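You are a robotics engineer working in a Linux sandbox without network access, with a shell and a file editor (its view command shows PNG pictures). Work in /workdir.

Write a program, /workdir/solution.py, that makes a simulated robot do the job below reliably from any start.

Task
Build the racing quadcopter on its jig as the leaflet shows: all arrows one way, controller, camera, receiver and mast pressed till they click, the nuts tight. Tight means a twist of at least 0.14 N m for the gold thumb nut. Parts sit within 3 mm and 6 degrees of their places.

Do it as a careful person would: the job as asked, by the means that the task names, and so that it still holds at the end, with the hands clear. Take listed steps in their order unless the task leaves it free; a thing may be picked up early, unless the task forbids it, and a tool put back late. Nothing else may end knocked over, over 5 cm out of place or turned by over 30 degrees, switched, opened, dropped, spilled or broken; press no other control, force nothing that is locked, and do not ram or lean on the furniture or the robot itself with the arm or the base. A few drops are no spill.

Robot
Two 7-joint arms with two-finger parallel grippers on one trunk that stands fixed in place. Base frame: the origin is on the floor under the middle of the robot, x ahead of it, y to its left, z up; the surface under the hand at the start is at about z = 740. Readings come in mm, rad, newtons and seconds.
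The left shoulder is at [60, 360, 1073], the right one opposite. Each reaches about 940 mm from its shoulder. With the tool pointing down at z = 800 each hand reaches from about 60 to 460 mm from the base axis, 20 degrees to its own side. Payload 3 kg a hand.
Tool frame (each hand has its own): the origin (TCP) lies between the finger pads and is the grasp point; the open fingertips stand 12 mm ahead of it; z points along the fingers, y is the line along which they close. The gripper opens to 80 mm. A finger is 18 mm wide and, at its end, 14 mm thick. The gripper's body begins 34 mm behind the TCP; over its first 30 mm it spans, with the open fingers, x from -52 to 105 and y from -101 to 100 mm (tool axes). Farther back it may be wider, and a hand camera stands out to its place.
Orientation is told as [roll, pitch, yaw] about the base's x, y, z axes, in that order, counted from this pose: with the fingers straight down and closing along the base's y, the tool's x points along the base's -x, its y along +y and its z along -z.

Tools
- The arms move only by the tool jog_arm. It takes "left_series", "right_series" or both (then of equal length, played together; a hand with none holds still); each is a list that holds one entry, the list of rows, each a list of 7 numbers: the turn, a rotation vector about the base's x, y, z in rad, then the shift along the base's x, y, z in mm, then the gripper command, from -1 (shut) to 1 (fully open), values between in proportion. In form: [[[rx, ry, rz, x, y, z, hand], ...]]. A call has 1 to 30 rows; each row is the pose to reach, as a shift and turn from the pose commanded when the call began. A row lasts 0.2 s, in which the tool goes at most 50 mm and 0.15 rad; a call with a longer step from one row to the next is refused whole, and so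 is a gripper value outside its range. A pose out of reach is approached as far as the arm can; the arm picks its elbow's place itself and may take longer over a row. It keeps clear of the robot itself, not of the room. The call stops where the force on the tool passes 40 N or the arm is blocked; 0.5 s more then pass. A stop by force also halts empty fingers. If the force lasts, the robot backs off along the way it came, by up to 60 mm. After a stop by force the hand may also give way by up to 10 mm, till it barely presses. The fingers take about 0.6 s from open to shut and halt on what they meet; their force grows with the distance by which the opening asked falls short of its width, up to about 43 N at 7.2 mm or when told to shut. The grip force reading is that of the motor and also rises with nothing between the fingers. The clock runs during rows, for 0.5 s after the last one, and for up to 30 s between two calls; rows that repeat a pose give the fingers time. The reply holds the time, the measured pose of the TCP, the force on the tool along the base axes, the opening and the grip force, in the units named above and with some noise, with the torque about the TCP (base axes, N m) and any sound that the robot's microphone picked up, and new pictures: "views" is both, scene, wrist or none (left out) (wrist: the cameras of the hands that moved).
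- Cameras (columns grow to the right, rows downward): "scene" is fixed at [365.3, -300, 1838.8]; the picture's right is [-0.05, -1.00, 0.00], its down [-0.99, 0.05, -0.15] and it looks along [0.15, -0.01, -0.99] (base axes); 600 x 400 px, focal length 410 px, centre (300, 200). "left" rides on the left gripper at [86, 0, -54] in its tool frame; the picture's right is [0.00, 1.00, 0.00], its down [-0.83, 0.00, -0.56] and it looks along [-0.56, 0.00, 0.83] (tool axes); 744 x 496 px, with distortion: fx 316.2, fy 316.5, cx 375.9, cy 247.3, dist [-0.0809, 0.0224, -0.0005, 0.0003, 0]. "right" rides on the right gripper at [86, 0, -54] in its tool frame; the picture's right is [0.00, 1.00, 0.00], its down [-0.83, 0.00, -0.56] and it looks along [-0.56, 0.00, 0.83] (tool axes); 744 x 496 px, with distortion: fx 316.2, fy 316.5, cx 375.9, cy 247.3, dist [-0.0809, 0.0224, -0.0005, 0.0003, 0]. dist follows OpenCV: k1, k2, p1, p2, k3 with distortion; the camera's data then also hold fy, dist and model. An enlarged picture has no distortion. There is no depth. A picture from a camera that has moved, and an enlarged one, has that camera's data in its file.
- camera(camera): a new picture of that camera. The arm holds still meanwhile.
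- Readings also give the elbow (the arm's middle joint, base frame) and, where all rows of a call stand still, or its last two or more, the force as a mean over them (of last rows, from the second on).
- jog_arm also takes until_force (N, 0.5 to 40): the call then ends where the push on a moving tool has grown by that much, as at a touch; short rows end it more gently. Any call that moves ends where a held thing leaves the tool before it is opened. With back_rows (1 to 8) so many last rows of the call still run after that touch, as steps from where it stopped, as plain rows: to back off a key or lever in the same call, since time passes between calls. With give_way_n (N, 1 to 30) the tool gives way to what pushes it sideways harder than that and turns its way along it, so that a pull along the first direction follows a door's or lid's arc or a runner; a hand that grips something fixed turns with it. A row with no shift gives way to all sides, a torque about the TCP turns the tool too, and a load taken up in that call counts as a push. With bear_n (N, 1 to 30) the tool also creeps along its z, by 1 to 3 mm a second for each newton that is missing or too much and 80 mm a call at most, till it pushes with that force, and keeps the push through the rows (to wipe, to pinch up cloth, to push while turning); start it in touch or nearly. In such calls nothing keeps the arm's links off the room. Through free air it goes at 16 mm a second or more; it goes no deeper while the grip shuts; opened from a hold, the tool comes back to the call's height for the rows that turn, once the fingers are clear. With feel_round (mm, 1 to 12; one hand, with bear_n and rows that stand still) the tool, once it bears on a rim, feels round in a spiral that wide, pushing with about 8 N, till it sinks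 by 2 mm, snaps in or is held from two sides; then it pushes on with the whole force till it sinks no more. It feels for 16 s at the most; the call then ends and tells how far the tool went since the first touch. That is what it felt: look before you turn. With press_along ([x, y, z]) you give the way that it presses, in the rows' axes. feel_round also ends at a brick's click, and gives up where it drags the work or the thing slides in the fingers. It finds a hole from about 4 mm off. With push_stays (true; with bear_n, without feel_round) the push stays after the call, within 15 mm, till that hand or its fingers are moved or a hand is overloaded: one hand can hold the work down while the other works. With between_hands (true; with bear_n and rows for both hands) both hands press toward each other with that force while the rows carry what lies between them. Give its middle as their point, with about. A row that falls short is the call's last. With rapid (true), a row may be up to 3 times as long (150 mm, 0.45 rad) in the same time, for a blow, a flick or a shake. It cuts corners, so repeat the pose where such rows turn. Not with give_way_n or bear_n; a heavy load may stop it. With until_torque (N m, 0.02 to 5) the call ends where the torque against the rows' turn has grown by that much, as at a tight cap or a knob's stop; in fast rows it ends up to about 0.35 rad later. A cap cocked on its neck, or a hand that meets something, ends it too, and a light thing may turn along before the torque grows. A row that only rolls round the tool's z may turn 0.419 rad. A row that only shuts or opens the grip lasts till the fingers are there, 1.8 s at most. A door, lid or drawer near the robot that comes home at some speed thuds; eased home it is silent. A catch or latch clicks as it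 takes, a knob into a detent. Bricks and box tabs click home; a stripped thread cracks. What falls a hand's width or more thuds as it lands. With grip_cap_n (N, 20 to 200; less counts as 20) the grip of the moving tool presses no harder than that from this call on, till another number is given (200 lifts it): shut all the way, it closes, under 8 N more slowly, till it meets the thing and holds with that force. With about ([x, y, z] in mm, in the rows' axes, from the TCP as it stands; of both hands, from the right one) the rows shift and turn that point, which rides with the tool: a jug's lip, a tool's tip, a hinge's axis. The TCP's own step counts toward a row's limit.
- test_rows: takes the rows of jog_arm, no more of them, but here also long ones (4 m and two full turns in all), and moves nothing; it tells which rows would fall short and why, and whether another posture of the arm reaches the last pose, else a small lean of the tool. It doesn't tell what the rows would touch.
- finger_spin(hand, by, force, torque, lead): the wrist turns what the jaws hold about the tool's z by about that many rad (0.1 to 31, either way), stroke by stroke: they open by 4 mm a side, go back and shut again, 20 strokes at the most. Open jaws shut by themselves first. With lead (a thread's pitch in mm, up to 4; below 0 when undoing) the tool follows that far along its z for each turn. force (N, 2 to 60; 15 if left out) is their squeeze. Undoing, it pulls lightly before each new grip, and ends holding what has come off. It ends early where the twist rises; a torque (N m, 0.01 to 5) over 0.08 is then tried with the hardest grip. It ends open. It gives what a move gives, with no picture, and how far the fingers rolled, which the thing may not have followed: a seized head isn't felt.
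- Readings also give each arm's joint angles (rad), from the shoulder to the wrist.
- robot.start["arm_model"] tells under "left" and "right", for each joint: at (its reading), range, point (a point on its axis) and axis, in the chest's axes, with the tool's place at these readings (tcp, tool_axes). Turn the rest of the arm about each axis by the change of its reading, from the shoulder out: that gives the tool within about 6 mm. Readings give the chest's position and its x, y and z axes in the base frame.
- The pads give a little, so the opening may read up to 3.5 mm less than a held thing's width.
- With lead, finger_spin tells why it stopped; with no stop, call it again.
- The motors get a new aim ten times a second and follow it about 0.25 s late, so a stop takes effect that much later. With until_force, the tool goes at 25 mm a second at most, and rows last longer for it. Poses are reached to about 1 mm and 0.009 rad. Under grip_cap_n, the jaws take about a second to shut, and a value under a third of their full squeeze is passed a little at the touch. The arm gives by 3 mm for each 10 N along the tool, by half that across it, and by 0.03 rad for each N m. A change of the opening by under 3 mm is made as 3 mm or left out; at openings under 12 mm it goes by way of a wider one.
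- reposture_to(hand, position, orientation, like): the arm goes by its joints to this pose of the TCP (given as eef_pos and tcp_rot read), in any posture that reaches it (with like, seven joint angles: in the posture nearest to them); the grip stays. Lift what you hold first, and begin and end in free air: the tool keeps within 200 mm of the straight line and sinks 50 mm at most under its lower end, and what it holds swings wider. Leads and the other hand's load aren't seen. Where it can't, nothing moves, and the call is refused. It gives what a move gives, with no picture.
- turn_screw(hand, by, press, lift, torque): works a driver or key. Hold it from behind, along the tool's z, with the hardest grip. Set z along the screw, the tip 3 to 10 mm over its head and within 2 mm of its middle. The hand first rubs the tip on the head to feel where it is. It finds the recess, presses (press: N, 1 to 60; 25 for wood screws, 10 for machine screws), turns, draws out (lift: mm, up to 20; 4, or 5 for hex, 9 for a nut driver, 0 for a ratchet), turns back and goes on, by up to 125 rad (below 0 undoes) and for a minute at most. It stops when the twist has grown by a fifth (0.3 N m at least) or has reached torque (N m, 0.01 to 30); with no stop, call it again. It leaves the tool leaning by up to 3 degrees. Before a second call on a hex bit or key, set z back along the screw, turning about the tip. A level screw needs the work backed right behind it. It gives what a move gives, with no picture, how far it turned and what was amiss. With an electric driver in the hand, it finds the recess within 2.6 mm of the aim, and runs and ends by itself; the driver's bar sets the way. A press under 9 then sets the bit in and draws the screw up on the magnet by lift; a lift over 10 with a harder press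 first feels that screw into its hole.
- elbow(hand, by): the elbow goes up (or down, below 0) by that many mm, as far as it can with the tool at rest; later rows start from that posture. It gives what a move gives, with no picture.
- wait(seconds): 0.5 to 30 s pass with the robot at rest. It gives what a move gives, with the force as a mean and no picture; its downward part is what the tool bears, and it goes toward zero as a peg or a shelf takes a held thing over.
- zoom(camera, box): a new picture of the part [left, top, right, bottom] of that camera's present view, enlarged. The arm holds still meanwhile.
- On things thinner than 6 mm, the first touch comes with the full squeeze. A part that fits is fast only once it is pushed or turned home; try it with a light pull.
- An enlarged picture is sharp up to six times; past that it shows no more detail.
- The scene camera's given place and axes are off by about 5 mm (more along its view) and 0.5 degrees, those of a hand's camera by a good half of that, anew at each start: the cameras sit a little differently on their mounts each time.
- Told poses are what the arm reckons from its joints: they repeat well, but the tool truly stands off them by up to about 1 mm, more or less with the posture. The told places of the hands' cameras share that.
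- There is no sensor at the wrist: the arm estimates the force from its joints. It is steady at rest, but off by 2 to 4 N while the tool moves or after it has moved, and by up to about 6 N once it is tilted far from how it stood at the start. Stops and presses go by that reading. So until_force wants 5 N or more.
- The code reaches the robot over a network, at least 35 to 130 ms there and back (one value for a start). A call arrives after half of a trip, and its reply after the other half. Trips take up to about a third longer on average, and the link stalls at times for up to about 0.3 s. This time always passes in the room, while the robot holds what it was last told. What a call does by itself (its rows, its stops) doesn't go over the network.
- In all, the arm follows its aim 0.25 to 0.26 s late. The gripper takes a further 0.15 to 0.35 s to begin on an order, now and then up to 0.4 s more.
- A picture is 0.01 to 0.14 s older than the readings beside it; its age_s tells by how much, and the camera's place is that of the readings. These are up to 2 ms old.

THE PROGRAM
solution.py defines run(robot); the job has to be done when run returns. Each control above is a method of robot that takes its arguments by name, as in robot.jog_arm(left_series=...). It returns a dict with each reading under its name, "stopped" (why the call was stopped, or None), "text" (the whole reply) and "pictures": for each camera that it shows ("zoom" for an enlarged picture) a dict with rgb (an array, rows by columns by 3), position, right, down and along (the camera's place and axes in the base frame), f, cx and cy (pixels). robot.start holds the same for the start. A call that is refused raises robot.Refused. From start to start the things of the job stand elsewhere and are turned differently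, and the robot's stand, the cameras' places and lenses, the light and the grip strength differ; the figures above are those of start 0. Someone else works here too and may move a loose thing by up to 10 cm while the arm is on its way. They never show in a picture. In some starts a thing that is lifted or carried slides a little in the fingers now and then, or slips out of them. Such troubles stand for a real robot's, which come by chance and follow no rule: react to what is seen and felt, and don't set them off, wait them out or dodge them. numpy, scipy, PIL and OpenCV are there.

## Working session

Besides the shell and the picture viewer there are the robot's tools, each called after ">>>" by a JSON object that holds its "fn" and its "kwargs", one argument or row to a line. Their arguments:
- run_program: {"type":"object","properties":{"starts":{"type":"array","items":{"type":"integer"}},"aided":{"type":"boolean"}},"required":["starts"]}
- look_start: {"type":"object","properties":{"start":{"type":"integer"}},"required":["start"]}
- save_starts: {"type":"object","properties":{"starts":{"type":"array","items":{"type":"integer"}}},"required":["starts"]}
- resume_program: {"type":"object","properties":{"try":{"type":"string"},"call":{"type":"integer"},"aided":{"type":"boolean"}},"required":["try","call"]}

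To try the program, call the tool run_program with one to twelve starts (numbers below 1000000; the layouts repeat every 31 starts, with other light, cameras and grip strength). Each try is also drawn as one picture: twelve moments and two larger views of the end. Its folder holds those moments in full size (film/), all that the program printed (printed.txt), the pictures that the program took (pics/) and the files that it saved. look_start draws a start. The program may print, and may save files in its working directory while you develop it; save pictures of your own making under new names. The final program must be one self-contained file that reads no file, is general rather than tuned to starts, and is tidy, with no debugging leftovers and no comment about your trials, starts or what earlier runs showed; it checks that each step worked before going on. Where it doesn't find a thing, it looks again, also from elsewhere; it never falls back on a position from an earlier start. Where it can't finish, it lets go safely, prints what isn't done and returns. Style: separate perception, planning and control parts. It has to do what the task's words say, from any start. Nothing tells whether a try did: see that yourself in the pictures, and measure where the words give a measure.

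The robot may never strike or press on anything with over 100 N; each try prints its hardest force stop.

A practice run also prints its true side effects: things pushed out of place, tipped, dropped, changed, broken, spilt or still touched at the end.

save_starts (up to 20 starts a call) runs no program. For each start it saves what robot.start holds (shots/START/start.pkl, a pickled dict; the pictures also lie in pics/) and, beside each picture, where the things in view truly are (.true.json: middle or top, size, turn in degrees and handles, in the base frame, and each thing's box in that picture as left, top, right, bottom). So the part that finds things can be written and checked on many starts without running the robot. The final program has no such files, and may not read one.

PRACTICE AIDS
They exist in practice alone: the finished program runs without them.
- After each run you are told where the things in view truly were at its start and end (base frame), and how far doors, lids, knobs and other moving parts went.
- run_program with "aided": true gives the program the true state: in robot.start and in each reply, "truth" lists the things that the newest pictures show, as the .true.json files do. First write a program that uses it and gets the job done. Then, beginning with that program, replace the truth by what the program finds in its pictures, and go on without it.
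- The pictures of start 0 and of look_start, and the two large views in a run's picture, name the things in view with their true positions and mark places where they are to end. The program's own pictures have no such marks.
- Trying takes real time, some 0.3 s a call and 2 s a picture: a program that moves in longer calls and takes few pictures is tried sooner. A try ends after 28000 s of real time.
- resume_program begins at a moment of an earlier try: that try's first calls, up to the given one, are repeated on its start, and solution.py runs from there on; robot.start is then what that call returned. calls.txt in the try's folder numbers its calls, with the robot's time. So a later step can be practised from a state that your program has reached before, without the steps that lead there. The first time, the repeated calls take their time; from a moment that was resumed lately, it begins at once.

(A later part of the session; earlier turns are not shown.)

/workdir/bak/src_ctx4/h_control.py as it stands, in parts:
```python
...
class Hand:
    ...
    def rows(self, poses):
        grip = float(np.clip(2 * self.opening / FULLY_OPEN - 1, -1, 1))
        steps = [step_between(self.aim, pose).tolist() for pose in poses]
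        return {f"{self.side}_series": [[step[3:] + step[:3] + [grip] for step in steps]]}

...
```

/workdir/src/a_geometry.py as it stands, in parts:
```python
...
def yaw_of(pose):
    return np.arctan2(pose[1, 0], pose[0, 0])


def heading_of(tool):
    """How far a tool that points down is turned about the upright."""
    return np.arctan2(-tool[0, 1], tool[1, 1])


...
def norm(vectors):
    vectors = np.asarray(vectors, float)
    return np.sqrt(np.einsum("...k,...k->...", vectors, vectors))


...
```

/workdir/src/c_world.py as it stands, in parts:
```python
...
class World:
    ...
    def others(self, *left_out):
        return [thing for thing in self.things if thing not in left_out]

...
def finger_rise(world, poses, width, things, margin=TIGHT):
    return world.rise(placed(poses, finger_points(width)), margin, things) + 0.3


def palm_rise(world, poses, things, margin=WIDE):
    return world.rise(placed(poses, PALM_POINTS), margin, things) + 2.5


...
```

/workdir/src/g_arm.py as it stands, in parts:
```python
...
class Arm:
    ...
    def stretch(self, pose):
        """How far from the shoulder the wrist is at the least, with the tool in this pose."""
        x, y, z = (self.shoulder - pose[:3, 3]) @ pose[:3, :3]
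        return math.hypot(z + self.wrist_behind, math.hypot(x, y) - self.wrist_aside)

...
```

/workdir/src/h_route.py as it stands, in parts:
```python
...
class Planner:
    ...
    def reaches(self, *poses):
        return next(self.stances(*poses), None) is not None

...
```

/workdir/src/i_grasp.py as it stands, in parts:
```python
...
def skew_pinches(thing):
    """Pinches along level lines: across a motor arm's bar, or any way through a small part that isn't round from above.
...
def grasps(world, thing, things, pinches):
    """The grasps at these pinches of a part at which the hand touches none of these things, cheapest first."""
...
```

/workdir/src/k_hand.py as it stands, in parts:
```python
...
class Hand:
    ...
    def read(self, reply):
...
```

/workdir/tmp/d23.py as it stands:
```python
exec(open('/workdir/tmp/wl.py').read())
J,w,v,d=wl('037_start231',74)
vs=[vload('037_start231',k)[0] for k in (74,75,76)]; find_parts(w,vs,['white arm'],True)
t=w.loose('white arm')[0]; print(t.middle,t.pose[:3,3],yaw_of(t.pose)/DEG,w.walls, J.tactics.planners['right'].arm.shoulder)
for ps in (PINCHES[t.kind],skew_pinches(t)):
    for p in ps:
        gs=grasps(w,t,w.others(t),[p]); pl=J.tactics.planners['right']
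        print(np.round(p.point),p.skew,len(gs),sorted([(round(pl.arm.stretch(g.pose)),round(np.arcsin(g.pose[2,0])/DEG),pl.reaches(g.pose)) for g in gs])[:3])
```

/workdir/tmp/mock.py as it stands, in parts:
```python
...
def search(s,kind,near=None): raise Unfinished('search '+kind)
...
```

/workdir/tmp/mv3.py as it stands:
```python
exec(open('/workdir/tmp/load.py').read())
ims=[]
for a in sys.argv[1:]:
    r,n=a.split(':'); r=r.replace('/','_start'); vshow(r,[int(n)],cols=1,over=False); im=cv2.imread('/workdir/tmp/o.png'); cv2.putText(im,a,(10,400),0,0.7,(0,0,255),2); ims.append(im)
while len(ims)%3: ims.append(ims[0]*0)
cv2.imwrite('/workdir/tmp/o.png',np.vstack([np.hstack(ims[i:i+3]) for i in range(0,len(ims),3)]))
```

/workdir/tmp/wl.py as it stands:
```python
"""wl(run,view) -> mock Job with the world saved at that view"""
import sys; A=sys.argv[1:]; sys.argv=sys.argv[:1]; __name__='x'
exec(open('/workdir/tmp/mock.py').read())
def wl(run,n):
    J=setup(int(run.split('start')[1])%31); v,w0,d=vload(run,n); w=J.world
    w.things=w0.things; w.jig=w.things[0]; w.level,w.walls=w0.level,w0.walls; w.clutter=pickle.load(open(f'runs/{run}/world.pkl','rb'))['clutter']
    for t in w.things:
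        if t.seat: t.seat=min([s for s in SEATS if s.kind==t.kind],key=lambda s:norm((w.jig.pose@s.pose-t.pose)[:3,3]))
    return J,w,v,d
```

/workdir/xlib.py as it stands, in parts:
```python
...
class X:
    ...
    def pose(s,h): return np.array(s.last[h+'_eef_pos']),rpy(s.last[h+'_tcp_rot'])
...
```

View /workdir/tmp/o.png

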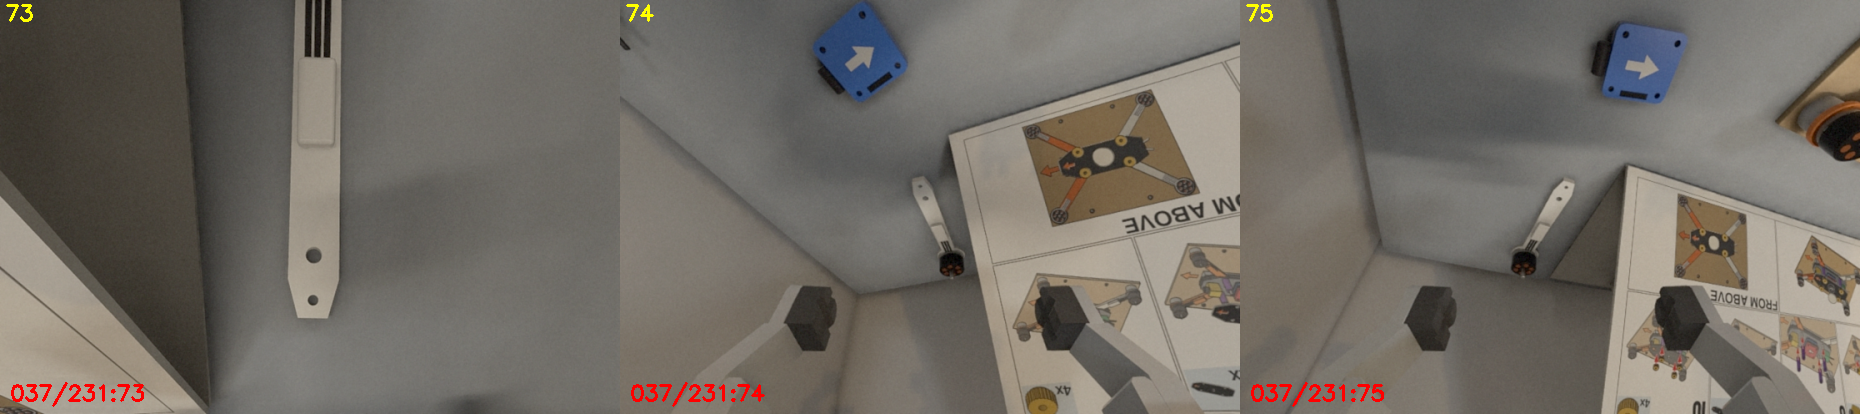

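```bash
cd /workdir && export OMP_NUM_THREADS=1; cat >> tmp/d23.py <<'EOF'
for x in w.things:
    if x.kind=='leaflet': print(x.pose[:3,3],yaw_of(x.pose)/DEG,x.doubt,x.low,x.high)
for p in skew_pinches(t)[:4]:
    gs=grasps(w,t,[],[p]); print(np.round(p.point),p.width,len(gs))
    for g in gs:
        print('  ',round(np.arcsin(g.pose[2,0])/DEG),round(heading_of(g.pose)/DEG),g.pose[:3,3],round(pl.arm.stretch(g.pose)),pl.reaches(g.pose),finger_rise(w,g.pose[None],g.opening,w.others(t)),palm_rise(w,g.pose[None],w.others(t)))
EOF
python3 tmp/d23.py | tail -n +24 | head -70
```

```text
[ 830.8  -120.3   739.69] -0.07467056572201307 2 [ 830.52 -330.67  739.49] [ 996.07   89.7  1006.31]
[829.7  589.51 739.73] 0.05115988751970972 2 [829.51 379.51 739.66] [ 994.89  799.59 1006.22]
[-16.   0.   4.] 17.000118157263195 11
   0 -4 [ 865.14 -367.84  753.02] 726 False [69.6] [92.12]
   0 176 [ 865.14 -367.84  753.02] 726 False [69.6] [91.71]
   15 -4 [ 864.78 -367.82  754.94] 779 False [79.25] [127.36]
   -15 -4 [ 865.5  -367.86  754.94] 682 True [58.42] [67.62]
   15 176 [ 865.5  -367.86  754.94] 682 True [58.42] [65.8]
   -26 -4 [ 865.44 -367.86  755.75] 658 True [50.98] [49.39]
   28 -4 [ 864.89 -367.82  755.84] 830 False [92.08] [160.6]
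   28 176 [ 865.39 -367.85  755.84] 655 True [50.26] [45.17]
   40 -4 [ 866.86 -367.95  756.  ] 878 False [109.93] [202.39]
   40 176 [ 863.42 -367.73  756.  ] 640 False [40.49] [25.14]
   49 176 [ 861.85 -367.63  755.68] 638 True [32.97] [11.28]
[-8.  0.  4.] 17.000118157263195 11
   0 -4 [ 873.13 -368.34  753.02] 734 False [85.87] [108.38]
   0 176 [ 873.13 -368.34  753.02] 734 False [85.87] [107.97]
   15 -4 [ 872.76 -368.32  754.94] 787 False [95.52] [143.62]
   -15 -4 [ 873.48 -368.37  754.94] 690 True [72.88] [83.88]
   15 176 [ 873.48 -368.37  754.94] 690 True [72.88] [82.07]
   -26 -4 [ 873.43 -368.36  755.75] 666 True [65.22] [65.66]
   28 -4 [ 872.87 -368.33  755.84] 837 False [108.34] [176.87]
   28 176 [ 873.38 -368.36  755.84] 662 True [63.02] [61.43]
   40 -4 [ 874.84 -368.45  756.  ] 886 False [126.2] [212.91]
   40 176 [ 871.4  -368.23  756.  ] 648 False [54.78] [41.41]
   49 176 [ 869.83 -368.13  755.68] 646 True [47.93] [27.54]
[0. 0. 4.] 17.000118157263195 11
   0 -4 [ 881.11 -368.85  753.02] 742 False [100.1] [124.65]
   0 176 [ 881.11 -368.85  753.02] 742 False [100.1] [124.24]
   15 -4 [ 880.75 -368.82  754.94] 795 False [111.23] [159.89]
   -15 -4 [ 881.47 -368.87  754.94] 697 False [88.84] [100.15]
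   15 176 [ 881.47 -368.87  754.94] 697 False [88.84] [98.33]
   -26 -4 [ 881.41 -368.87  755.75] 674 True [81.48] [81.92]
   28 -4 [ 880.85 -368.83  755.84] 845 False [124.61] [192.44]
   28 176 [ 881.36 -368.86  755.84] 670 True [79.29] [77.7]
   40 176 [ 879.39 -368.74  756.  ] 655 True [69.01] [57.67]
   40 -4 [ 882.83 -368.95  756.39] 894 False [142.06] [220.23]
   49 176 [ 877.81 -368.64  755.68] 653 True [61.73] [43.81]
[ 8. -0.  4.] 16.78867924057806 10
   0 -4 [ 889.09 -369.35  753.02] 750 False [116.05] [140.92]
   0 176 [ 889.09 -369.35  753.02] 750 False [116.05] [140.49]
   15 -4 [ 888.73 -369.33  754.94] 803 False [127.5] [176.15]
   -15 -4 [ 889.45 -369.37  754.94] 705 False [104.32] [116.42]
   15 176 [ 889.45 -369.37  754.94] 705 False [104.32] [114.6]
   -26 -4 [ 889.39 -369.37  755.75] 681 True [94.77] [98.19]
   28 -4 [ 888.84 -369.33  755.84] 853 False [140.87] [207.31]
   28 176 [ 889.34 -369.37  755.84] 678 True [93.8] [93.97]
   40 176 [ 887.37 -369.24  756.  ] 663 True [83.86] [73.94]
   49 176 [ 885.8  -369.14  755.68] 660 True [76.68] [60.07]
```

```bash
cd /workdir && diff -r bak/src_034 src | head -150; grep -n "white arm\|tidy\|stroke" runs/037_start231/log.txt | head -30 | cut -c1-160
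```

```text
diff -r bak/src_034/b_models.py src/b_models.py
101a102
> ARM_FALLS = [(-0.07, 1, 0.08), (-0.07, -1, 0.08), (0, 0, 1)]
104,108c105,108
<     "top plate": [(0, 0.2, 1), (0, -0.2, 1)], "orange arm": [(-0.07, 1, 0.08), (-0.07, -1, 0.08)],
<     "white arm": [(-0.07, 1, 0.08), (-0.07, -1, 0.08)], "power board": [(0, 0, 1), (1, 0, 0)] + SIDES,
<     "controller": [(0, 0, 1), (1, 0, 0), (-1, 0, 0)] + SIDES, "receiver": SIDES + [(0, 0, 1), (1, 0, 0)],
<     "camera": SIDES + [(0, 0, 1), (-1, 0, 0)], "standoff": [(0, 1, 0)], "nut": [(0, 0, 1), (0, 1, 0)],
<     "mast": [(0, 1, -0.14), (0, 0, 1)]}
---
>     "top plate": [(0, 0.2, 1), (0, -0.2, 1)], "orange arm": ARM_FALLS, "white arm": ARM_FALLS,
>     "power board": [(0, 0, 1), (1, 0, 0)] + SIDES, "controller": [(0, 0, 1), (1, 0, 0), (-1, 0, 0)] + SIDES,
>     "receiver": SIDES + [(0, 0, 1), (1, 0, 0)], "camera": SIDES + [(0, 0, 1), (-1, 0, 0)], "standoff": [(0, 1, 0)],
>     "nut": [(0, 0, 1), (0, 1, 0)], "mast": [(0, 1, -0.14), (0, 0, 1)]}
diff -r bak/src_034/f_sense.py src/f_sense.py
224a225,236
> 
> 
> def knocked_off(views, thing, world):
>     """Whether the pictures show enough of a part's seat, and show that it no longer sits there."""
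>     over = [other for other in world.others(thing)
>             if other.kind in KIT and (not other.seat or other.low[2] > thing.low[2] + 1)]
>     views = best_views(thing.shape, thing.pose, hidden_by(views, over)) if views else []
>     if not any(view.sees(apply(thing.pose, thing.shape.points)).mean() > 0.3 for view in views):
>         return False
>     pose, score = refine(thing.shape, thing.pose, views, [1.5, 1.5, 0.5, 0.01, 0.01, 0.02], (2, 1.2, 0.8), 200)
>     log("  on seat?", thing.kind, round(score, 2), round(judge(patterns(thing.kind)[0], pose, views), 2))  #dev
>     return score < 0.42 and judge(patterns(thing.kind)[0], pose, views) < 0.3
diff -r bak/src_034/i_grasp.py src/i_grasp.py
53c53
<         middles, lines = np.array([(x, 0, 4) for x in (47, 40, 54)]), [unit(cross(UP, thing.pose[:3, 0]))]
---
>         middles, lines = np.array([(x, 0, 4) for x in range(-16, 105, 8)]), [unit(cross(UP, thing.pose[:3, 0]))]
58a59
>         cost = 2.5 + (thing.kind in HOES) * abs(middle[0] - 48) / 25
60c61
<             pinches.append(Pinch(tuple(point), tuple(along), np.ptp(extent), 5, 0.8, 2.5, True))
---
>             pinches.append(Pinch(tuple(point), tuple(along), np.ptp(extent), 5, 0.8, cost, True))
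141a143,147
> def to_topple(load):
>     """Whether the load is a motor arm that lies upside down, which no pinch can turn onto its side."""
>     return load.pinch.skew and load.thing.kind in HOES and load.thing.pose[2, 2] < -0.5
> 
> 
143c149
<     return min(load.pinch.width + 9, FULLY_OPEN)
---
>     return min(load.pinch.width + 9 + 15 * to_topple(load), FULLY_OPEN)
149c155
<     A skew load keeps its side down, or else is put down as aslant as it lay, to settle by itself.
---
>     A skew load keeps its side down, or else is put down aslant, to settle or to roll on by itself.
151,153c157,161
<     kind, found, lay = load.thing.kind, [], rest_of(load.thing.kind, load.thing.pose)
<     attitudes = [(number, rest, 0) for number, rest in enumerate(rests(kind)) if number == lay or not load.pinch.skew]
<     attitudes += [(lay, grounded(load.thing.shape, load.thing.pose), 3)] * load.pinch.skew
---
>     kind, shape, found, lay = load.thing.kind, load.thing.shape, [], rest_of(load.thing.kind, load.thing.pose)
>     attitudes = [(rest, 0, 0) for number, rest in enumerate(rests(kind)) if number == lay or not load.pinch.skew]
>     attitudes += [(grounded(shape, load.thing.pose), 0, 3)] * load.pinch.skew
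>     if to_topple(load):
>         attitudes = [(grounded(shape, rests(kind)[-1] @ turn(x=0.42 * way)), way, 0) for way in (1, -1)]
156,157c164,165
<     for number, rest, price in attitudes:
<         if kind in ROUND and number:
---
>     for rest, roll, price in attitudes:
>         if kind in ROUND and rest_of(kind, rest):
165c173
<             pose = raised(pose, -lowest(load.thing.shape, pose))
---
>             pose = raised(pose, -lowest(shape, pose))
167,169c175,178
<             if drop < (2.5 if load.thing.shape.radius < 50 else 7) and (pose @ inverse(load.hold))[2, 2] < -0.35:
<                 found.append(Release(turns_to_upright(kind)[number], price + 4 * lean + drop / 3,
<                                      raised(pose, level + drop), laid_flat(kind, rest, level, 1e4 * UP)))
---
>             if drop < (2.5 if shape.radius < 50 else 7) and (pose @ inverse(load.hold))[2, 2] < -0.35:
>                 end = laid_flat(kind, rest @ turn(x=roll), level, 1e4 * UP)
>                 found.append(Release(turns_to_upright(kind)[rest_of(kind, end)], price + 4 * lean + drop / 3,
>                                      raised(pose, level + drop), end))
diff -r bak/src_034/l_rig.py src/l_rig.py
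184a185,197
>         self.check_build(views)
> 
>     def check_build(self, views):
>         """Takes note of parts that have been knocked off the build, as they can be until the deck plate is on."""
>         world = self.world
>         built = [thing for thing in world.things if thing.seat and world.open_seats("deck plate")]
>         large_unseen = any(SHAPES[kind].radius > 50 for kind in self.missing_kinds())  # it might hide the build
>         if not large_unseen and any(knocked_off(views, thing, world) for thing in built):
>             views = self.look_at(world.jig.middle + 20 * UP, 3)
>             off = [thing for thing in built if knocked_off(views, thing, world)]
>             log.say("knocked off", [thing.kind for thing in off])  #dev
>             world.things = world.others(*(built if world.occupant(SEATS[0]) in off else off))
>             find_parts(world, views, self.missing_kinds(), tumbled=True)
diff -r bak/src_034/m_job.py src/m_job.py
61c61,63
<         if not (7 if pinch.skew else max(1, pinch.width - 4.5)) < hand.width < pinch.width + 2.5 + 6 * pinch.skew:
---
>         thinnest = 1 if thing.kind in HOES else 7  # a part in a skew pinch may turn its thin side to the pads
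>         least = thinnest if pinch.skew else max(1, pinch.width - 4.5)
>         if not least < hand.width < pinch.width + 2.5 + 6 * pinch.skew:
65c67
<         hand.load, hand.least_width = load, 7 if pinch.skew else max(1, hand.width - 4.5)
---
>         hand.load, hand.least_width = load, thinnest if pinch.skew else max(1, hand.width - 4.5)
249c251
<         self.tidied = Counter()
---
>         self.tidied, self.tried = Counter(), Counter()
320,335c322,345
<     def fill(self, seat):
<         home, tried = (self.world.jig.pose @ seat.pose)[:3, 3], Counter()
<         for _ in range(16):
<             self.tidy(seat)
<             if not self.world.loose(seat.kind):
<                 self.scout.search(seat.kind)
<             if not self.world.loose(seat.kind):
<                 raise Unfinished(f"no {seat.kind} is to be seen")
<             things = self.world.loose(seat.kind)
<             things.sort(key=lambda thing: norm(thing.middle - home) + 60 * tried[thing])
<             tried[things[0]] += 1
<             if not any(self.advance(thing, seat, True) for thing in things):
<                 raise Unfinished(f"the {seat.kind} cannot be reached")
<             if self.world.occupant(seat):
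<                 return
<         raise Unfinished(f"the {seat.kind} does not go onto its place")
---
>     def work_on(self, seat):
>         """One step toward filling the first open seat, unless it turns out that an earlier one is open again."""
>         self.tidy(seat)
>         if not self.world.loose(seat.kind):
>             self.scout.search(seat.kind)
>         if self.world.open_seats()[0] is not seat:
>             return
>         home, things = (self.world.jig.pose @ seat.pose)[:3, 3], self.world.loose(seat.kind)
>         if not things:
>             raise Unfinished(f"no {seat.kind} is to be seen")
>         things.sort(key=lambda thing: norm(thing.middle - home) + 60 * self.tried[thing])
>         self.tried[things[0]] += 1
>         if not any(self.advance(thing, seat, True) for thing in things):
>             raise Unfinished(f"the {seat.kind} cannot be reached")
> 
>     def build(self):
>         """Fills the seats in their order."""
>         steps = Counter()
>         while seats := self.world.open_seats():
>             if len(SEATS) - len(seats) >= LIMIT: break  #dev
19:  33.4 found white arm [ 616. -374.  757.] 0.8 0
20:  33.4 found white arm [ 895. -369.  757.] 0.75 0
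35:  33.4 tidy top plate [518. -63. 750.]
46:  64.9 tidy nut [ 796. -156.  746.]
58:  87.0 tidy nut [798. -58. 746.]
200: 401.2   close white arm 0.88 0.87 0.2
201: 401.2 inspect white arm 0.87 [-0.14  0.09  0.03  0.    0.01 -0.01]
204: 402.4 take white arm right direct [46.  0.  2.] 0.35 [ 615.82 -374.41  753.02] 0 -103 481
207: 409.1   held white arm 0.8 [-0.73 -0.15 -0.24  0.09  0.04 -0.2 ] 0.8 [-0.68 -0.17 -0.37  0.27  0.11 -0.2 ]
208: 422.6 inject white arm [ 565. -112.  837.]
209: 422.6 dropped white arm [ 565. -112.  837.]
210: 422.6 find again white arm [ 565. -112.  740.]
214: 432.7 stock gone [] missing ['white arm']
215: 432.7 found white arm [598. -88. 763.] 0.82 0
220: 436.1   close white arm 0.88 0.88 0.1
221: 436.1 inspect white arm 0.88 [-0.25  0.27  0.16  0.19 -0.03  0.11]
222: 437.4 take white arm right relay [96  0 17] 2.0 [ 587.31 -137.2   769.69] 0 3 494
225: 444.5   held white arm 0.81 [ 0.21 -0.05  0.18  0.22 -0.03 -0.15] 0.81 [ 0.2  -0.05  0.19  0.24 -0.08 -0.16]
227: 448.6   held white arm 0.8 [ 0.02 -0.01  0.06  0.03  0.13  0.13] 0.8 [ 0.01 -0.01  0.06  0.03  0.16  0.13]
228: 448.6 set down white arm [ 558.23 -396.41  739.72] 0 -57
230: 461.6   close white arm 0.83 0.82 0.2
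231: 461.6 inspect white arm 0.82 [ 0.21  0.5   0.27  0.   -0.05 -0.  ]
232: 463.3 take white arm right skew [-16.   0.   4.] 7.02 [ 833.98 -364.9   756.23] -15 -3 650
234: 469.3 missed white arm 0.0
238: 475.5   close white arm 0.81 0.8 0.3
239: 475.5 inspect white arm 0.8 [ 3.01 -0.86 -0.09 -0.    0.02  0.33]
240: 477.0 take white arm right skew [-16.  -0.   4.] 7.17 [ 836.93 -365.84  756.01] -26 -3 630
242: 483.4 missed white arm 0.0
246: 490.1   close white arm 0.88 0.88 0.2
247: 490.1 inspect white arm 0.88 [-0.62 -0.22 -0.05 -0.01  0.01 -0.03]
```

```bash
cd /workdir && export OMP_NUM_THREADS=1; awk '$1+0>325 || /view/' runs/037_start223/log.txt | sed -n '/inject/,$p' | head -75 | cut -c1-170
```

```text
 332.7 inject orange arm [ 665. -169.  831.]
 332.7 dropped orange arm [ 665. -169.  831.]
 332.7 find again orange arm [ 665. -169.  739.]
   view 46
   view 47
   view 48
 342.4 stock gone [] missing ['orange arm']
 342.4 found orange arm [ 652. -163.  760.] 0.68 168
 342.4   on seat? bottom plate 0.91 0.82
   view 49
 350.5   close orange arm 0.48 0.37 174.5
 350.5 inspect orange arm 0.42 [ 0.15  2.1  -2.1   4.63  4.81  0.72]
 350.5 not there orange arm [ 652. -163.  760.]
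 350.5 find again orange arm [ 652. -163.  760.]
   view 50
   view 51
   view 52
 358.2 stock gone [] missing ['orange arm']
 358.2 found orange arm [ 657. -164.  755.] 0.73 153
 358.2   on seat? bottom plate 0.85 0.83
   view 53
 366.3   close orange arm 0.53 0.24 150.6
 366.3 inspect orange arm 0.46 [ 0.57  1.77 -0.94 -0.72 -2.58  0.06]
 366.3 not there orange arm [ 657. -164.  755.]
 366.3 find again orange arm [ 657. -164.  755.]
   view 54
   view 55
   view 56
 374.8 stock gone [] missing ['orange arm']
 374.8 found orange arm [ 656. -164.  755.] 0.72 157
 374.8   on seat? bottom plate 0.87 0.83
   view 57
 383.9   close orange arm 0.52 0.2 150.6
 383.9 inspect orange arm 0.45 [ 0.89  2.22 -0.67 -0.59 -6.82  0.24]
 383.9 not there orange arm [ 656. -164.  755.]
 383.9 find again orange arm [ 656. -164.  755.]
   view 58
   view 59
   view 60
 392.4 stock gone [] missing ['orange arm']
 392.4 found orange arm [ 661. -135.  758.] 0.59 158
 392.4   on seat? bottom plate 0.87 0.83
   view 61
 400.4   close orange arm 0.34 0.32 158.8
 400.4 inspect orange arm 0.32 [  0.27   2.96  11.6  -11.5   18.79  -2.75]
 400.4 not there orange arm [ 661. -135.  758.]
 400.4 find again orange arm [ 661. -135.  758.]
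   view 62
   view 63
   view 64
 408.2 stock gone [] missing ['orange arm']
 408.2 found orange arm [ 661. -165.  762.] 0.63 124
 408.2   on seat? bottom plate 0.88 0.79
 408.2 blocked orange arm [ 661. -165.  762.] ['orange arm']
 408.2   stroke blockers None
   view 65
 417.1   close orange arm 0.89 0.89 0.2
 417.1 inspect orange arm 0.89 [-0.37 -0.62  0.08 -0.   -0.    0.21]
 418.4 take orange arm right direct [46.  0.  2.] 0.34 [384.4   -6.   752.46] 0 72 408
 423.1 gripped 14.3 15.4
   view 66
 425.0   held orange arm 0.85 [-0.35 -0.14  0.05  0.32  0.39  0.11] 0.85 [-0.28 -0.16 -0.    0.56  0.4   0.07]
   view 67
 431.5   held orange arm 0.84 [ 0.16  0.03 -0.13  0.09  0.04 -0.05] 0.84 [ 0.17  0.02 -0.15  0.15  0.04 -0.06]
 431.5   build 0.83 [ 0.58 -0.36  0.14 -0.06 -0.02  0.01]
 440.7   down [-0.11  0.8   9.77 -0.23  0.27 -0.1 ] [ 0.2  1.4 -0.3]
 440.7 no entry orange arm 9.8
   view 68
 445.1   held orange arm 0.39 [-0.11 -0.06 -0.04 -0.06  0.03  0.07] 0.85 [-0.14  0.15 -5.07 -0.18 -7.24 -0.22]
 445.1   build 0.81 [ 0.61 -0.06  0.03 -0.02 -0.05  0.01]
 454.5   down [-0.17  0.37  9.77  0.31 -0.13  0.3 ] [-2.2  2.1  1.8]
 454.5 no entry orange arm 9.8
   view 69
 458.8   held orange arm 0.46 [ 0.15 -0.53 -0.16  0.   -0.43  0.4 ] 0.89 [ 0.34 -0.06 -5.24 -0.07 -7.64  0.04]
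 458.8   build 0.85 [ 0.39 -0.25  0.11 -0.05 -0.05  0.08]
```

```bash
cd /workdir && export OMP_NUM_THREADS=1; python3 tmp/mv3.py 037/223:46 037/223:47 037/223:48 037/223:49 037/223:53 037/223:57; python3 - <<'EOF'
import pickle
d=pickle.load(open('/workdir/runs/037_start223/v049.pkl','rb'))
print([ (t['name'],t['centre'],t['yaw'],t['tilt']) for t in d['truth'] if 'arm' in t['name']])
EOF
```

```text
[('orange motor arm', [661.0, -166.0, 762.0], -107.0, 126), ('orange motor arm', [385.0, -6.0, 757.0], -108.0, 0), ('white motor arm', [516.0, -333.0, 757.0], -89.0, 0), ('white motor arm', [707.0, -339.0, 757.0], -91.0, 0)]
```

View /workdir/tmp/o.png

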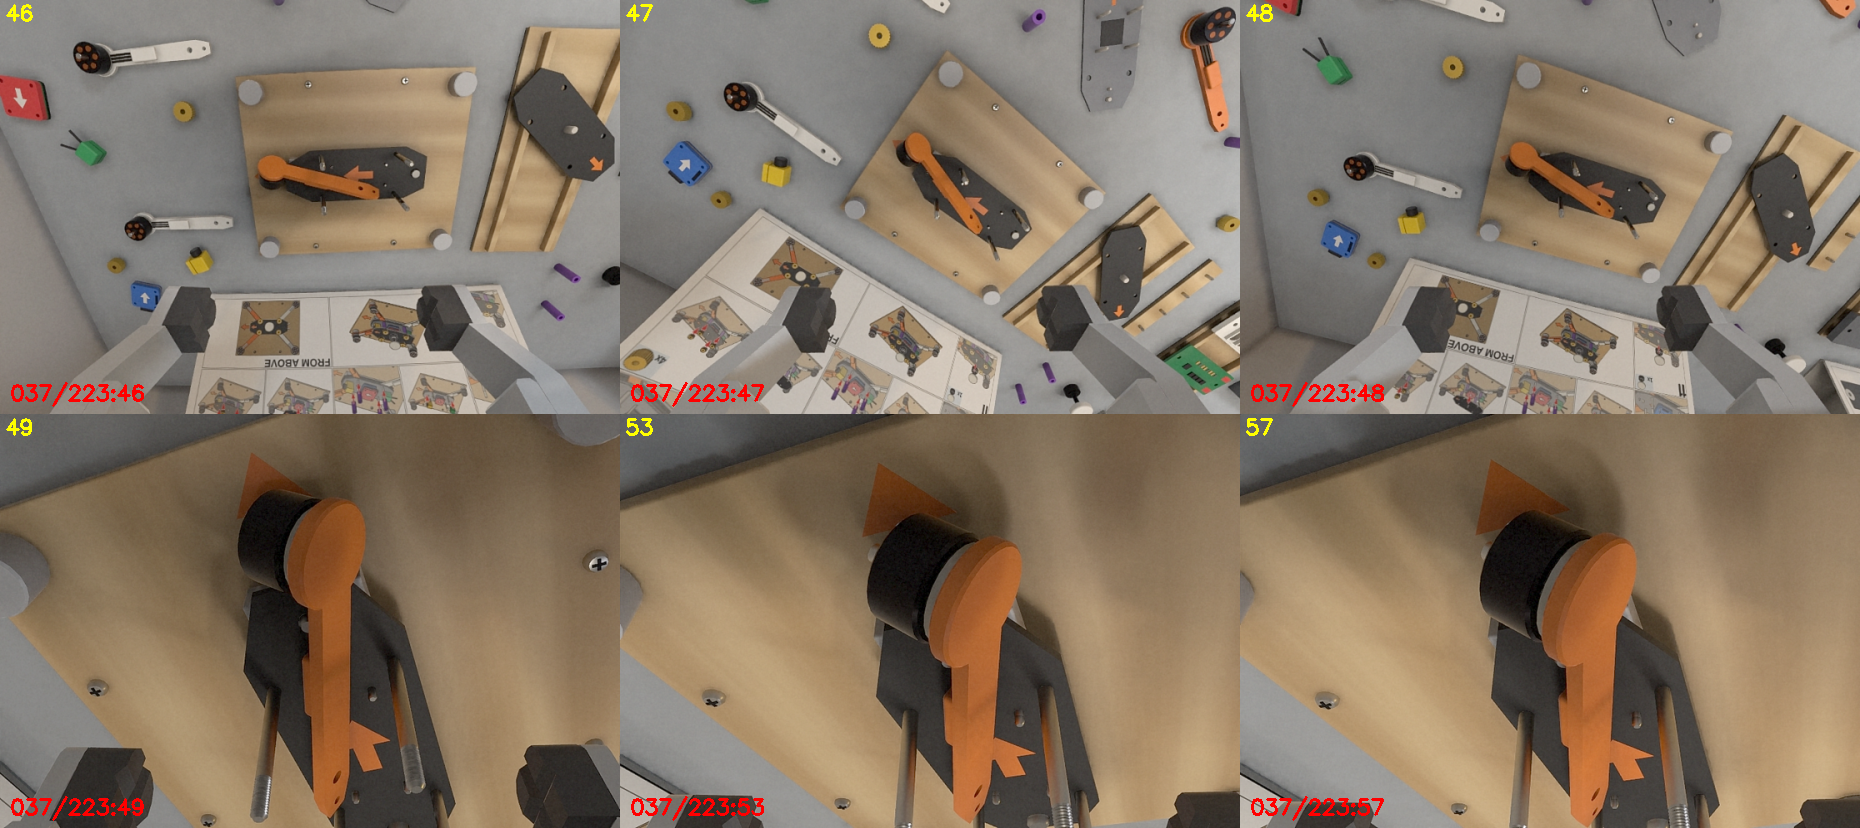

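```bash
cd /workdir && python3 - <<'EOF'
import glob,re,collections,pickle,os,numpy as np
C=collections.Counter(); near=collections.Counter(); takes=collections.Counter(); nruns=0; withdrop=0; rows=[]
for f in sorted(glob.glob('runs/*/log.txt')):
    run=f.split('/')[1]
    if int(run[:3])<20: continue
    L=open(f).read().split('\n'); nruns+=1; d0=False
    try: jig=pickle.load(open(f'runs/{run}/world.pkl','rb'))['things'][0][1][:2,3]
    except Exception: continue
    for i,l in enumerate(L):
        m=re.search(r' take (.*?) (left|right) (\w+)',l)
        if m: takes[m[1]]+=1; last=m[3]
        m=re.search(r' dropped (.*?) \[(.*)\]',l)
        if m and ' inject ' not in L[i-1]:
            p=np.array(m[2].split(),float); n=np.linalg.norm(p[:2]-jig)<130
            C[m[1]]+=1; near[m[1]]+=n; d0=True; rows.append((run,m[1],last,n,p))
    withdrop+=d0
print(nruns,withdrop)
for k in takes: print(k,takes[k],C[k],near[k])
for r in rows:
    if r[3]: print(r)
EOF
```

```text
106 31
bottom plate 199 14 2
nut 338 11 5
orange arm 401 10 3
white arm 306 7 1
deck plate 139 9 4
power board 114 3 0
controller 87 2 0
receiver 108 0 0
camera 189 1 0
standoff 405 2 1
top plate 94 5 1
mast 91 0 0
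('020_start64', 'orange arm', 'direct', np.True_, array([ 540., -154.,  824.]))
('021_start95', 'top plate', 'direct', np.True_, array([ 655., -201.,  836.]))
('027_start121', 'orange arm', 'direct', np.True_, array([ 541., -177.,  826.]))
('029_start156', 'bottom plate', 'direct', np.True_, array([537., -56., 814.]))
('029_start162', 'nut', 'direct', np.True_, array([ 671., -162.,  830.]))
('029_start163', 'nut', 'direct', np.True_, array([660., -78., 831.]))
('029_start163', 'nut', 'relay', np.True_, array([ 535., -109.,  815.]))
('029_start163', 'nut', 'direct', np.True_, array([668., -75., 832.]))
('029_start163', 'nut', 'direct', np.True_, array([632., -79., 828.]))
('030_start166', 'orange arm', 'direct', np.True_, array([ 692., -280.,  835.]))
('030_start170', 'deck plate', 'direct', np.True_, array([ 603., -148.,  872.]))
('033_start189', 'bottom plate', 'direct', np.True_, array([600., -60., 822.]))
('033_start189', 'deck plate', 'direct', np.True_, array([590., -27., 891.]))
('036_start227', 'standoff', 'relay', np.True_, array([657., -41., 809.]))
('036_start227', 'white arm', 'skew', np.True_, array([684., -98., 834.]))
('037_start227', 'deck plate', 'relay', np.True_, array([ 630., -151.,  851.]))
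('037_start227', 'deck plate', 'direct', np.True_, array([ 651., -120.,  847.]))
```

```bash
cd /workdir && for s in 227 233 229; do echo == $s; awk '/inject deck/{f=1} f' runs/037_start$s/log.txt | grep -v "^   view" | head -60 | cut -c1-170; done
```

```text
== 227
 698.3 inject deck plate [ 664. -169.  853.]
 698.3 dropped deck plate [ 664. -169.  853.]
 698.3 find again deck plate [ 664. -169.  740.]
 707.0 stock gone [] missing ['deck plate']
 707.0 found deck plate [ 643. -147.  793.] 0.79 48
 707.0   on seat? orange arm 0.75 0.73
 707.0   on seat? orange arm 0.82 0.83
 707.0   on seat? white arm 0.84 0.74
 707.0   on seat? white arm 0.78 0.79
 717.5   close deck plate 0.9 0.15 49.4
 717.5 inspect deck plate 0.79 [-0.59 -0.15  2.31  0.1  -1.71  0.11]
 718.9 take deck plate right relay [ 0. 15. 14.] 2.8 [ 630.32 -150.71  795.12] 0 5 524
 724.1 gripped 32.3 33.5
 726.5 dropped deck plate [ 630. -151.  851.]
 726.5 find again deck plate [ 630. -151.  740.]
 735.1 stock gone [] missing ['deck plate']
 735.1 found deck plate [ 650. -150.  784.] 0.68 40
 735.1   on seat? orange arm 0.74 0.72
 735.1   on seat? orange arm 0.79 0.8
 735.1   on seat? white arm 0.82 0.75
 735.1   on seat? white arm 0.75 0.79
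 743.9   close deck plate 0.86 0.14 49.4
 743.9 inspect deck plate 0.76 [-5.95 -2.   12.47 -3.84 -9.38 -1.74]
 746.7 take deck plate right relay [ 0. 15. 14.] 2.72 [ 630.81 -153.19  794.26] 0 -2 524
 751.4 gripped 32.3 33.5
 753.8   held deck plate 0.91 [-0.35  0.15 -0.36  0.24 -0.36 -0.46] 0.91 [-0.34  0.15 -0.38  0.23 -0.32 -0.47]
 756.6   held deck plate 0.78 [ 0.05 -0.06 -0.01 -0.01  0.04 -0.04] 0.77 [ 0.05 -0.07 -0.01 -0.02  0.07 -0.05]
 756.6 set down deck plate [424.8  -92.65 739.86] 50 -2
 768.3   close deck plate 0.81 0.81 0.2
 768.3 inspect deck plate 0.81 [ 0.47  0.97 -0.13  0.03  0.   -0.43]
 769.9 take deck plate right direct [0. 0. 2.] 0.37 [425.27 -91.69 752.17] 0 -92 382
 776.6 gripped 57.0 58
 778.6   held deck plate 0.81 [ 0.03 -0.06 -0.09 -0.02  0.1  -0.04] 0.81 [ 0.04 -0.06 -0.1  -0.02  0.1  -0.03]
 787.4 dropped deck plate [ 651. -120.  847.]
 787.4 find again deck plate [ 651. -120.  740.]
 796.9 stock gone [] missing ['deck plate']
 796.9 found deck plate [519. -96. 755.] 0.45 166
 796.9 found deck plate [ 519. -115.  755.] 0.46 166
 816.5 stock gone ['mast'] missing ['deck plate', 'mast']
 816.5 found deck plate [789. 348. 755.] 0.44 166
 816.5 found deck plate [767. 322. 757.] 0.4 155
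 816.5 found mast [732. 246. 772.] 0.43 7
 816.5 found mast [743. 251. 773.] 0.41 13
 840.5 stock gone [] missing ['deck plate', 'mast']
 840.5 found deck plate [1004.   38.  767.] 0.52 36
 840.5 found deck plate [1000.   42.  777.] 0.44 23
 840.5 found mast [848. 401. 814.] 0.54 11
 840.5 stock gone [] missing ['deck plate']
 870.7 stock gone [] missing ['deck plate']
 870.7 found deck plate [744. 372. 752.] 0.57 178
 870.7   on seat? bottom plate 0.73 0.64
 870.7   on seat? orange arm 0.8 0.7
 870.7   on seat? orange arm 0.74 0.71
 870.7   on seat? white arm 0.8 0.75
 870.7   on seat? white arm 0.78 0.62
 870.7 tidy mast [848. 401. 814.]
 870.7 blocked mast [848. 401. 814.] ['mast']
 870.7   stroke blockers None
 870.7 blocked deck plate [744. 372. 752.] ['deck plate']
 870.7   stroke blockers None
== 233
 980.8 inject deck plate [ 637. -174.  846.]
 980.8 dropped deck plate [ 637. -174.  846.]
 980.8 find again deck plate [ 637. -174.  739.]
 989.1 stock gone [] missing ['deck plate']
 989.1 found deck plate [ 517. -176.  754.] 0.46 166
 989.1 found deck plate [ 512. -177.  754.] 0.42 166
1008.1 stock gone [] missing ['deck plate']
1008.1 found deck plate [545. -13. 788.] 0.39 22
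1008.1 found deck plate [650. 138. 764.] 0.46 167
1022.4 stock gone [] missing ['deck plate']
1022.4 found deck plate [918. 188. 760.] 0.37 166
1022.4 found deck plate [1014.  375.  763.] 0.43 10
1022.4 stock gone [] missing ['deck plate']
1054.6 stock gone [] missing ['deck plate']
1054.6 found deck plate [ 633. -281.  755.] 0.37 157
1054.6 found deck plate [ 908. -332.  750.] 0.36 0
1077.3 stock gone [] missing ['deck plate']
1077.3 found deck plate [ 656. -137.  787.] 0.59 34
1077.3   on seat? orange arm 0.77 0.61
1077.3   on seat? orange arm 0.74 0.57
1077.3   on seat? white arm 0.78 0.77
1077.3   on seat? white arm 0.88 0.79
1089.5   close deck plate 0.29 0.24 36.4
1089.5 inspect deck plate 0.25 [-4.93  4.08  1.58 -2.63 -1.77  1.14]
1089.5 not there deck plate [ 656. -137.  787.]
1089.5 find again deck plate [ 656. -137.  787.]
1097.5 stock gone [] missing ['deck plate']
1097.5 found deck plate [498.  32. 754.] 0.42 166
1097.5 found deck plate [ 612. -321.  753.] 0.35 165
1118.3 stock gone [] missing ['deck plate']
1118.3 found deck plate [ 662. -139.  780.] 0.58 41
1118.3   on seat? orange arm 0.72 0.61
1118.3   on seat? orange arm 0.74 0.65
1118.3   on seat? white arm 0.78 0.68
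1118.3   on seat? white arm 0.77 0.8
1126.2   close deck plate 0.27 0.24 40.5
1126.2 inspect deck plate 0.2 [-12.67  23.89 -32.31  -4.88  62.9  166.4 ]
1126.2 not there deck plate [ 662. -139.  780.]
1126.2 find again deck plate [ 662. -139.  780.]
1134.3 stock gone [] missing ['deck plate']
1134.3 found deck plate [561. 286. 774.] 0.35 13
1134.3 found deck plate [ 935. -496.  777.] 0.48 33
1134.3 stock gone [] missing ['deck plate']
1158.8 stock gone [] missing ['deck plate']
1158.8 found deck plate [747.  27. 802.] 0.41 6
1158.8 found deck plate [747.  17. 795.] 0.42 0
1169.4 stock gone [] missing ['deck plate']
1169.4 found deck plate [ 651. -140.  786.] 0.62 20
1169.4   on seat? orange arm 0.75 0.65
1169.4   on seat? orange arm 0.71 0.59
1169.4   on seat? white arm 0.79 0.78
1169.4   on seat? white arm 0.75 0.78
1180.8   close deck plate 0.25 0.23 20.0
1180.8 inspect deck plate 0.16 [  0.85  27.11 -36.26  19.51  -1.4    5.48]
1180.8 not there deck plate [ 651. -140.  786.]
1180.8 find again deck plate [ 651. -140.  786.]
1189.1 stock gone [] missing ['deck plate']
1189.1 found deck plate [515. -98. 751.] 0.53 172
1189.1   on seat? orange arm 0.67 0.65
1189.1   on seat? orange arm 0.74 0.73
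== 229
```

```bash
cd /workdir && export OMP_NUM_THREADS=1; awk '/787.4 dropped/{f=1} f' runs/037_start227/log.txt | grep view | head -3; grep -B6 "787.4 dropped" runs/037_start227/calls_log.txt | cut -c1-220; awk '/980.8 dropped/{f=1} f' runs/037_start233/log.txt | grep view | head -3; awk '/1077.3 found/{f=1} f' runs/037_start233/log.txt | grep view | head -1
```

```text
   view 105
   view 106
   view 107
   jog right n=1 last=[593.16 -81.79 899.01   0.56   0.39  -0.09   2.02   0.12   0.75  -0.42] swing
   -> 784.3 r [593.4 -81.7 898.8] F[-0.2  1.9 -1.4] w57.0 q[-0.08 -0.41]   
   jog right n=1 last=[ 649.81 -120.24  953.84    0.39    0.39    0.      1.85    0.      0.9    -1.19] swing
   -> 786.1 r [ 650.2 -120.   953.4] F[-0.2 -0.4 -1.4] w57.0 q[ 0.   -1.18]   
   jog right n=1 last=[ 649.81 -120.24  833.84    0.39    0.59    0.      1.88    0.      0.67   -1.19] swing
   -> 787.4 r [ 650.9 -120.2  846.6] F[ 0.2  0.3 -1.1] w17.3 q[ 0.01 -1.17] stopped (right hand): the held thing left the tool  
 787.4 dropped deck plate [ 651. -120.  847.]
   view 120
   view 121
   view 122
   view 136
```

```bash
cd /workdir && export OMP_NUM_THREADS=1; python3 tmp/mv3.py 037/227:105 037/227:106 037/227:107 037/233:120 037/233:121 037/233:136; python3 - <<'EOF'
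import pickle
for r,n in (('227',105),('233',120)):
    d=pickle.load(open(f'/workdir/runs/037_start{r}/v{n}.pkl','rb'))
    print([ (t['name'],t['centre'],t['yaw'],t['tilt']) for t in d['truth'] if 'deck' in t['name']])
EOF
```

```text
[('grey deck plate', [647.0, -123.0, 792.0], -90.0, 68)]
[('grey deck plate', [651.0, -130.0, 791.0], -179.0, 53)]
```

View /workdir/tmp/o.png

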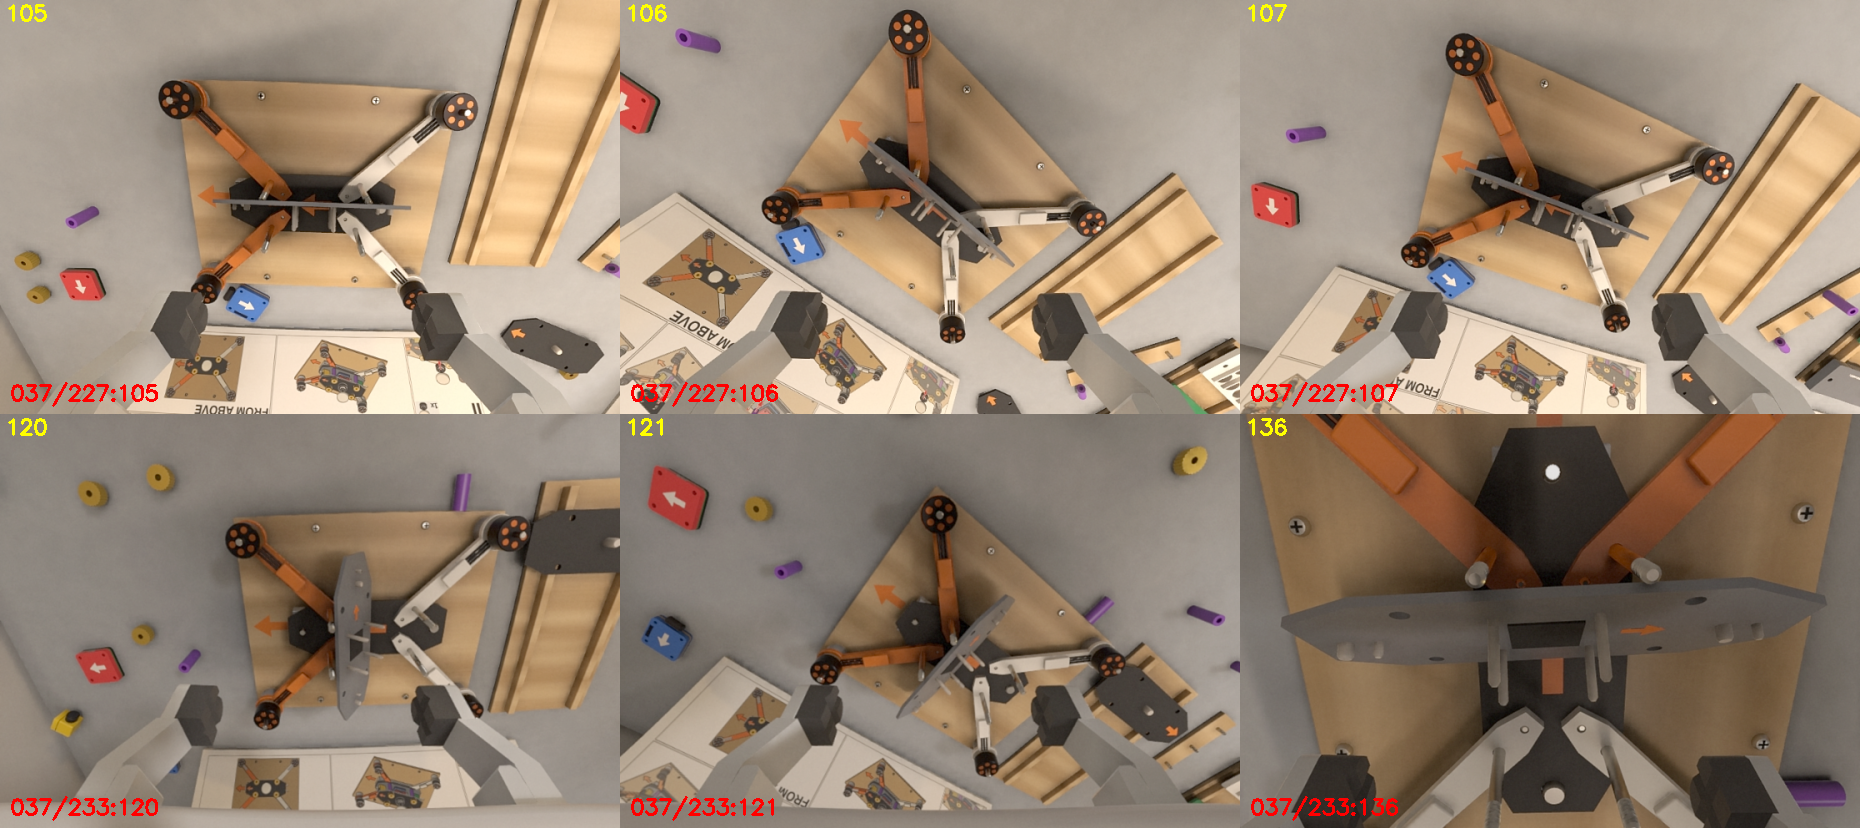

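```bash
cd /workdir && python3 - <<'EOF'
import glob,re,collections,pickle,os,numpy as np
NAMES={'bottom plate':'bottom plate','orange motor arm':'orange arm','white motor arm':'white arm','grey deck plate':'deck plate','blue power board':'power board','purple standoff':'standoff','top plate':'top plate','red flight controller':'controller','yellow nose camera':'camera','green tail receiver':'receiver','white compass mast':'mast','gold thumb nut':'nut'}
for f in sorted(glob.glob('runs/*/log.txt')):
    run=f.split('/')[1]
    L=open(f).read().split('\n')
    try: jig=pickle.load(open(f'runs/{run}/world.pkl','rb'))['things'][0][1][:2,3]
    except Exception: continue
    for i,l in enumerate(L):
        m=re.search(r' dropped (.*?) \[(.*)\]',l)
        if m and ('plate' in m[1] or 'arm' in m[1] and ' inject ' not in L[i-1]):
            p=np.array(m[2].split(),float); n=np.linalg.norm(p[:2]-jig)
            v=next((int(x.split()[1]) for x in L[i:] if x.startswith('   view')),None); tr=''
            if v and os.path.exists(f'runs/{run}/v{v:03d}.pkl'):
                d=pickle.load(open(f'runs/{run}/v{v:03d}.pkl','rb'))
                c=[t for t in d['truth'] or [] if isinstance(t,dict) and NAMES.get(t['name'])==m[1]]
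                c.sort(key=lambda t:np.linalg.norm(np.array(t['centre'][:2])-p[:2]))
                tr=[(t['centre'],t['yaw'],t['tilt']) for t in c[:1]]
            fo=next((x.split('found')[1] for x in L[i:] if ' found '+m[1] in x),'')
            print(run,'INJ' if ' inject ' in L[i-1] else 'nat',m[1],p,round(n),'v',v,tr,'|',fo)
EOF
```

```text
Traceback (most recent call last):
  File "<stdin>", line 15, in <module>
KeyError: 'truth'
```

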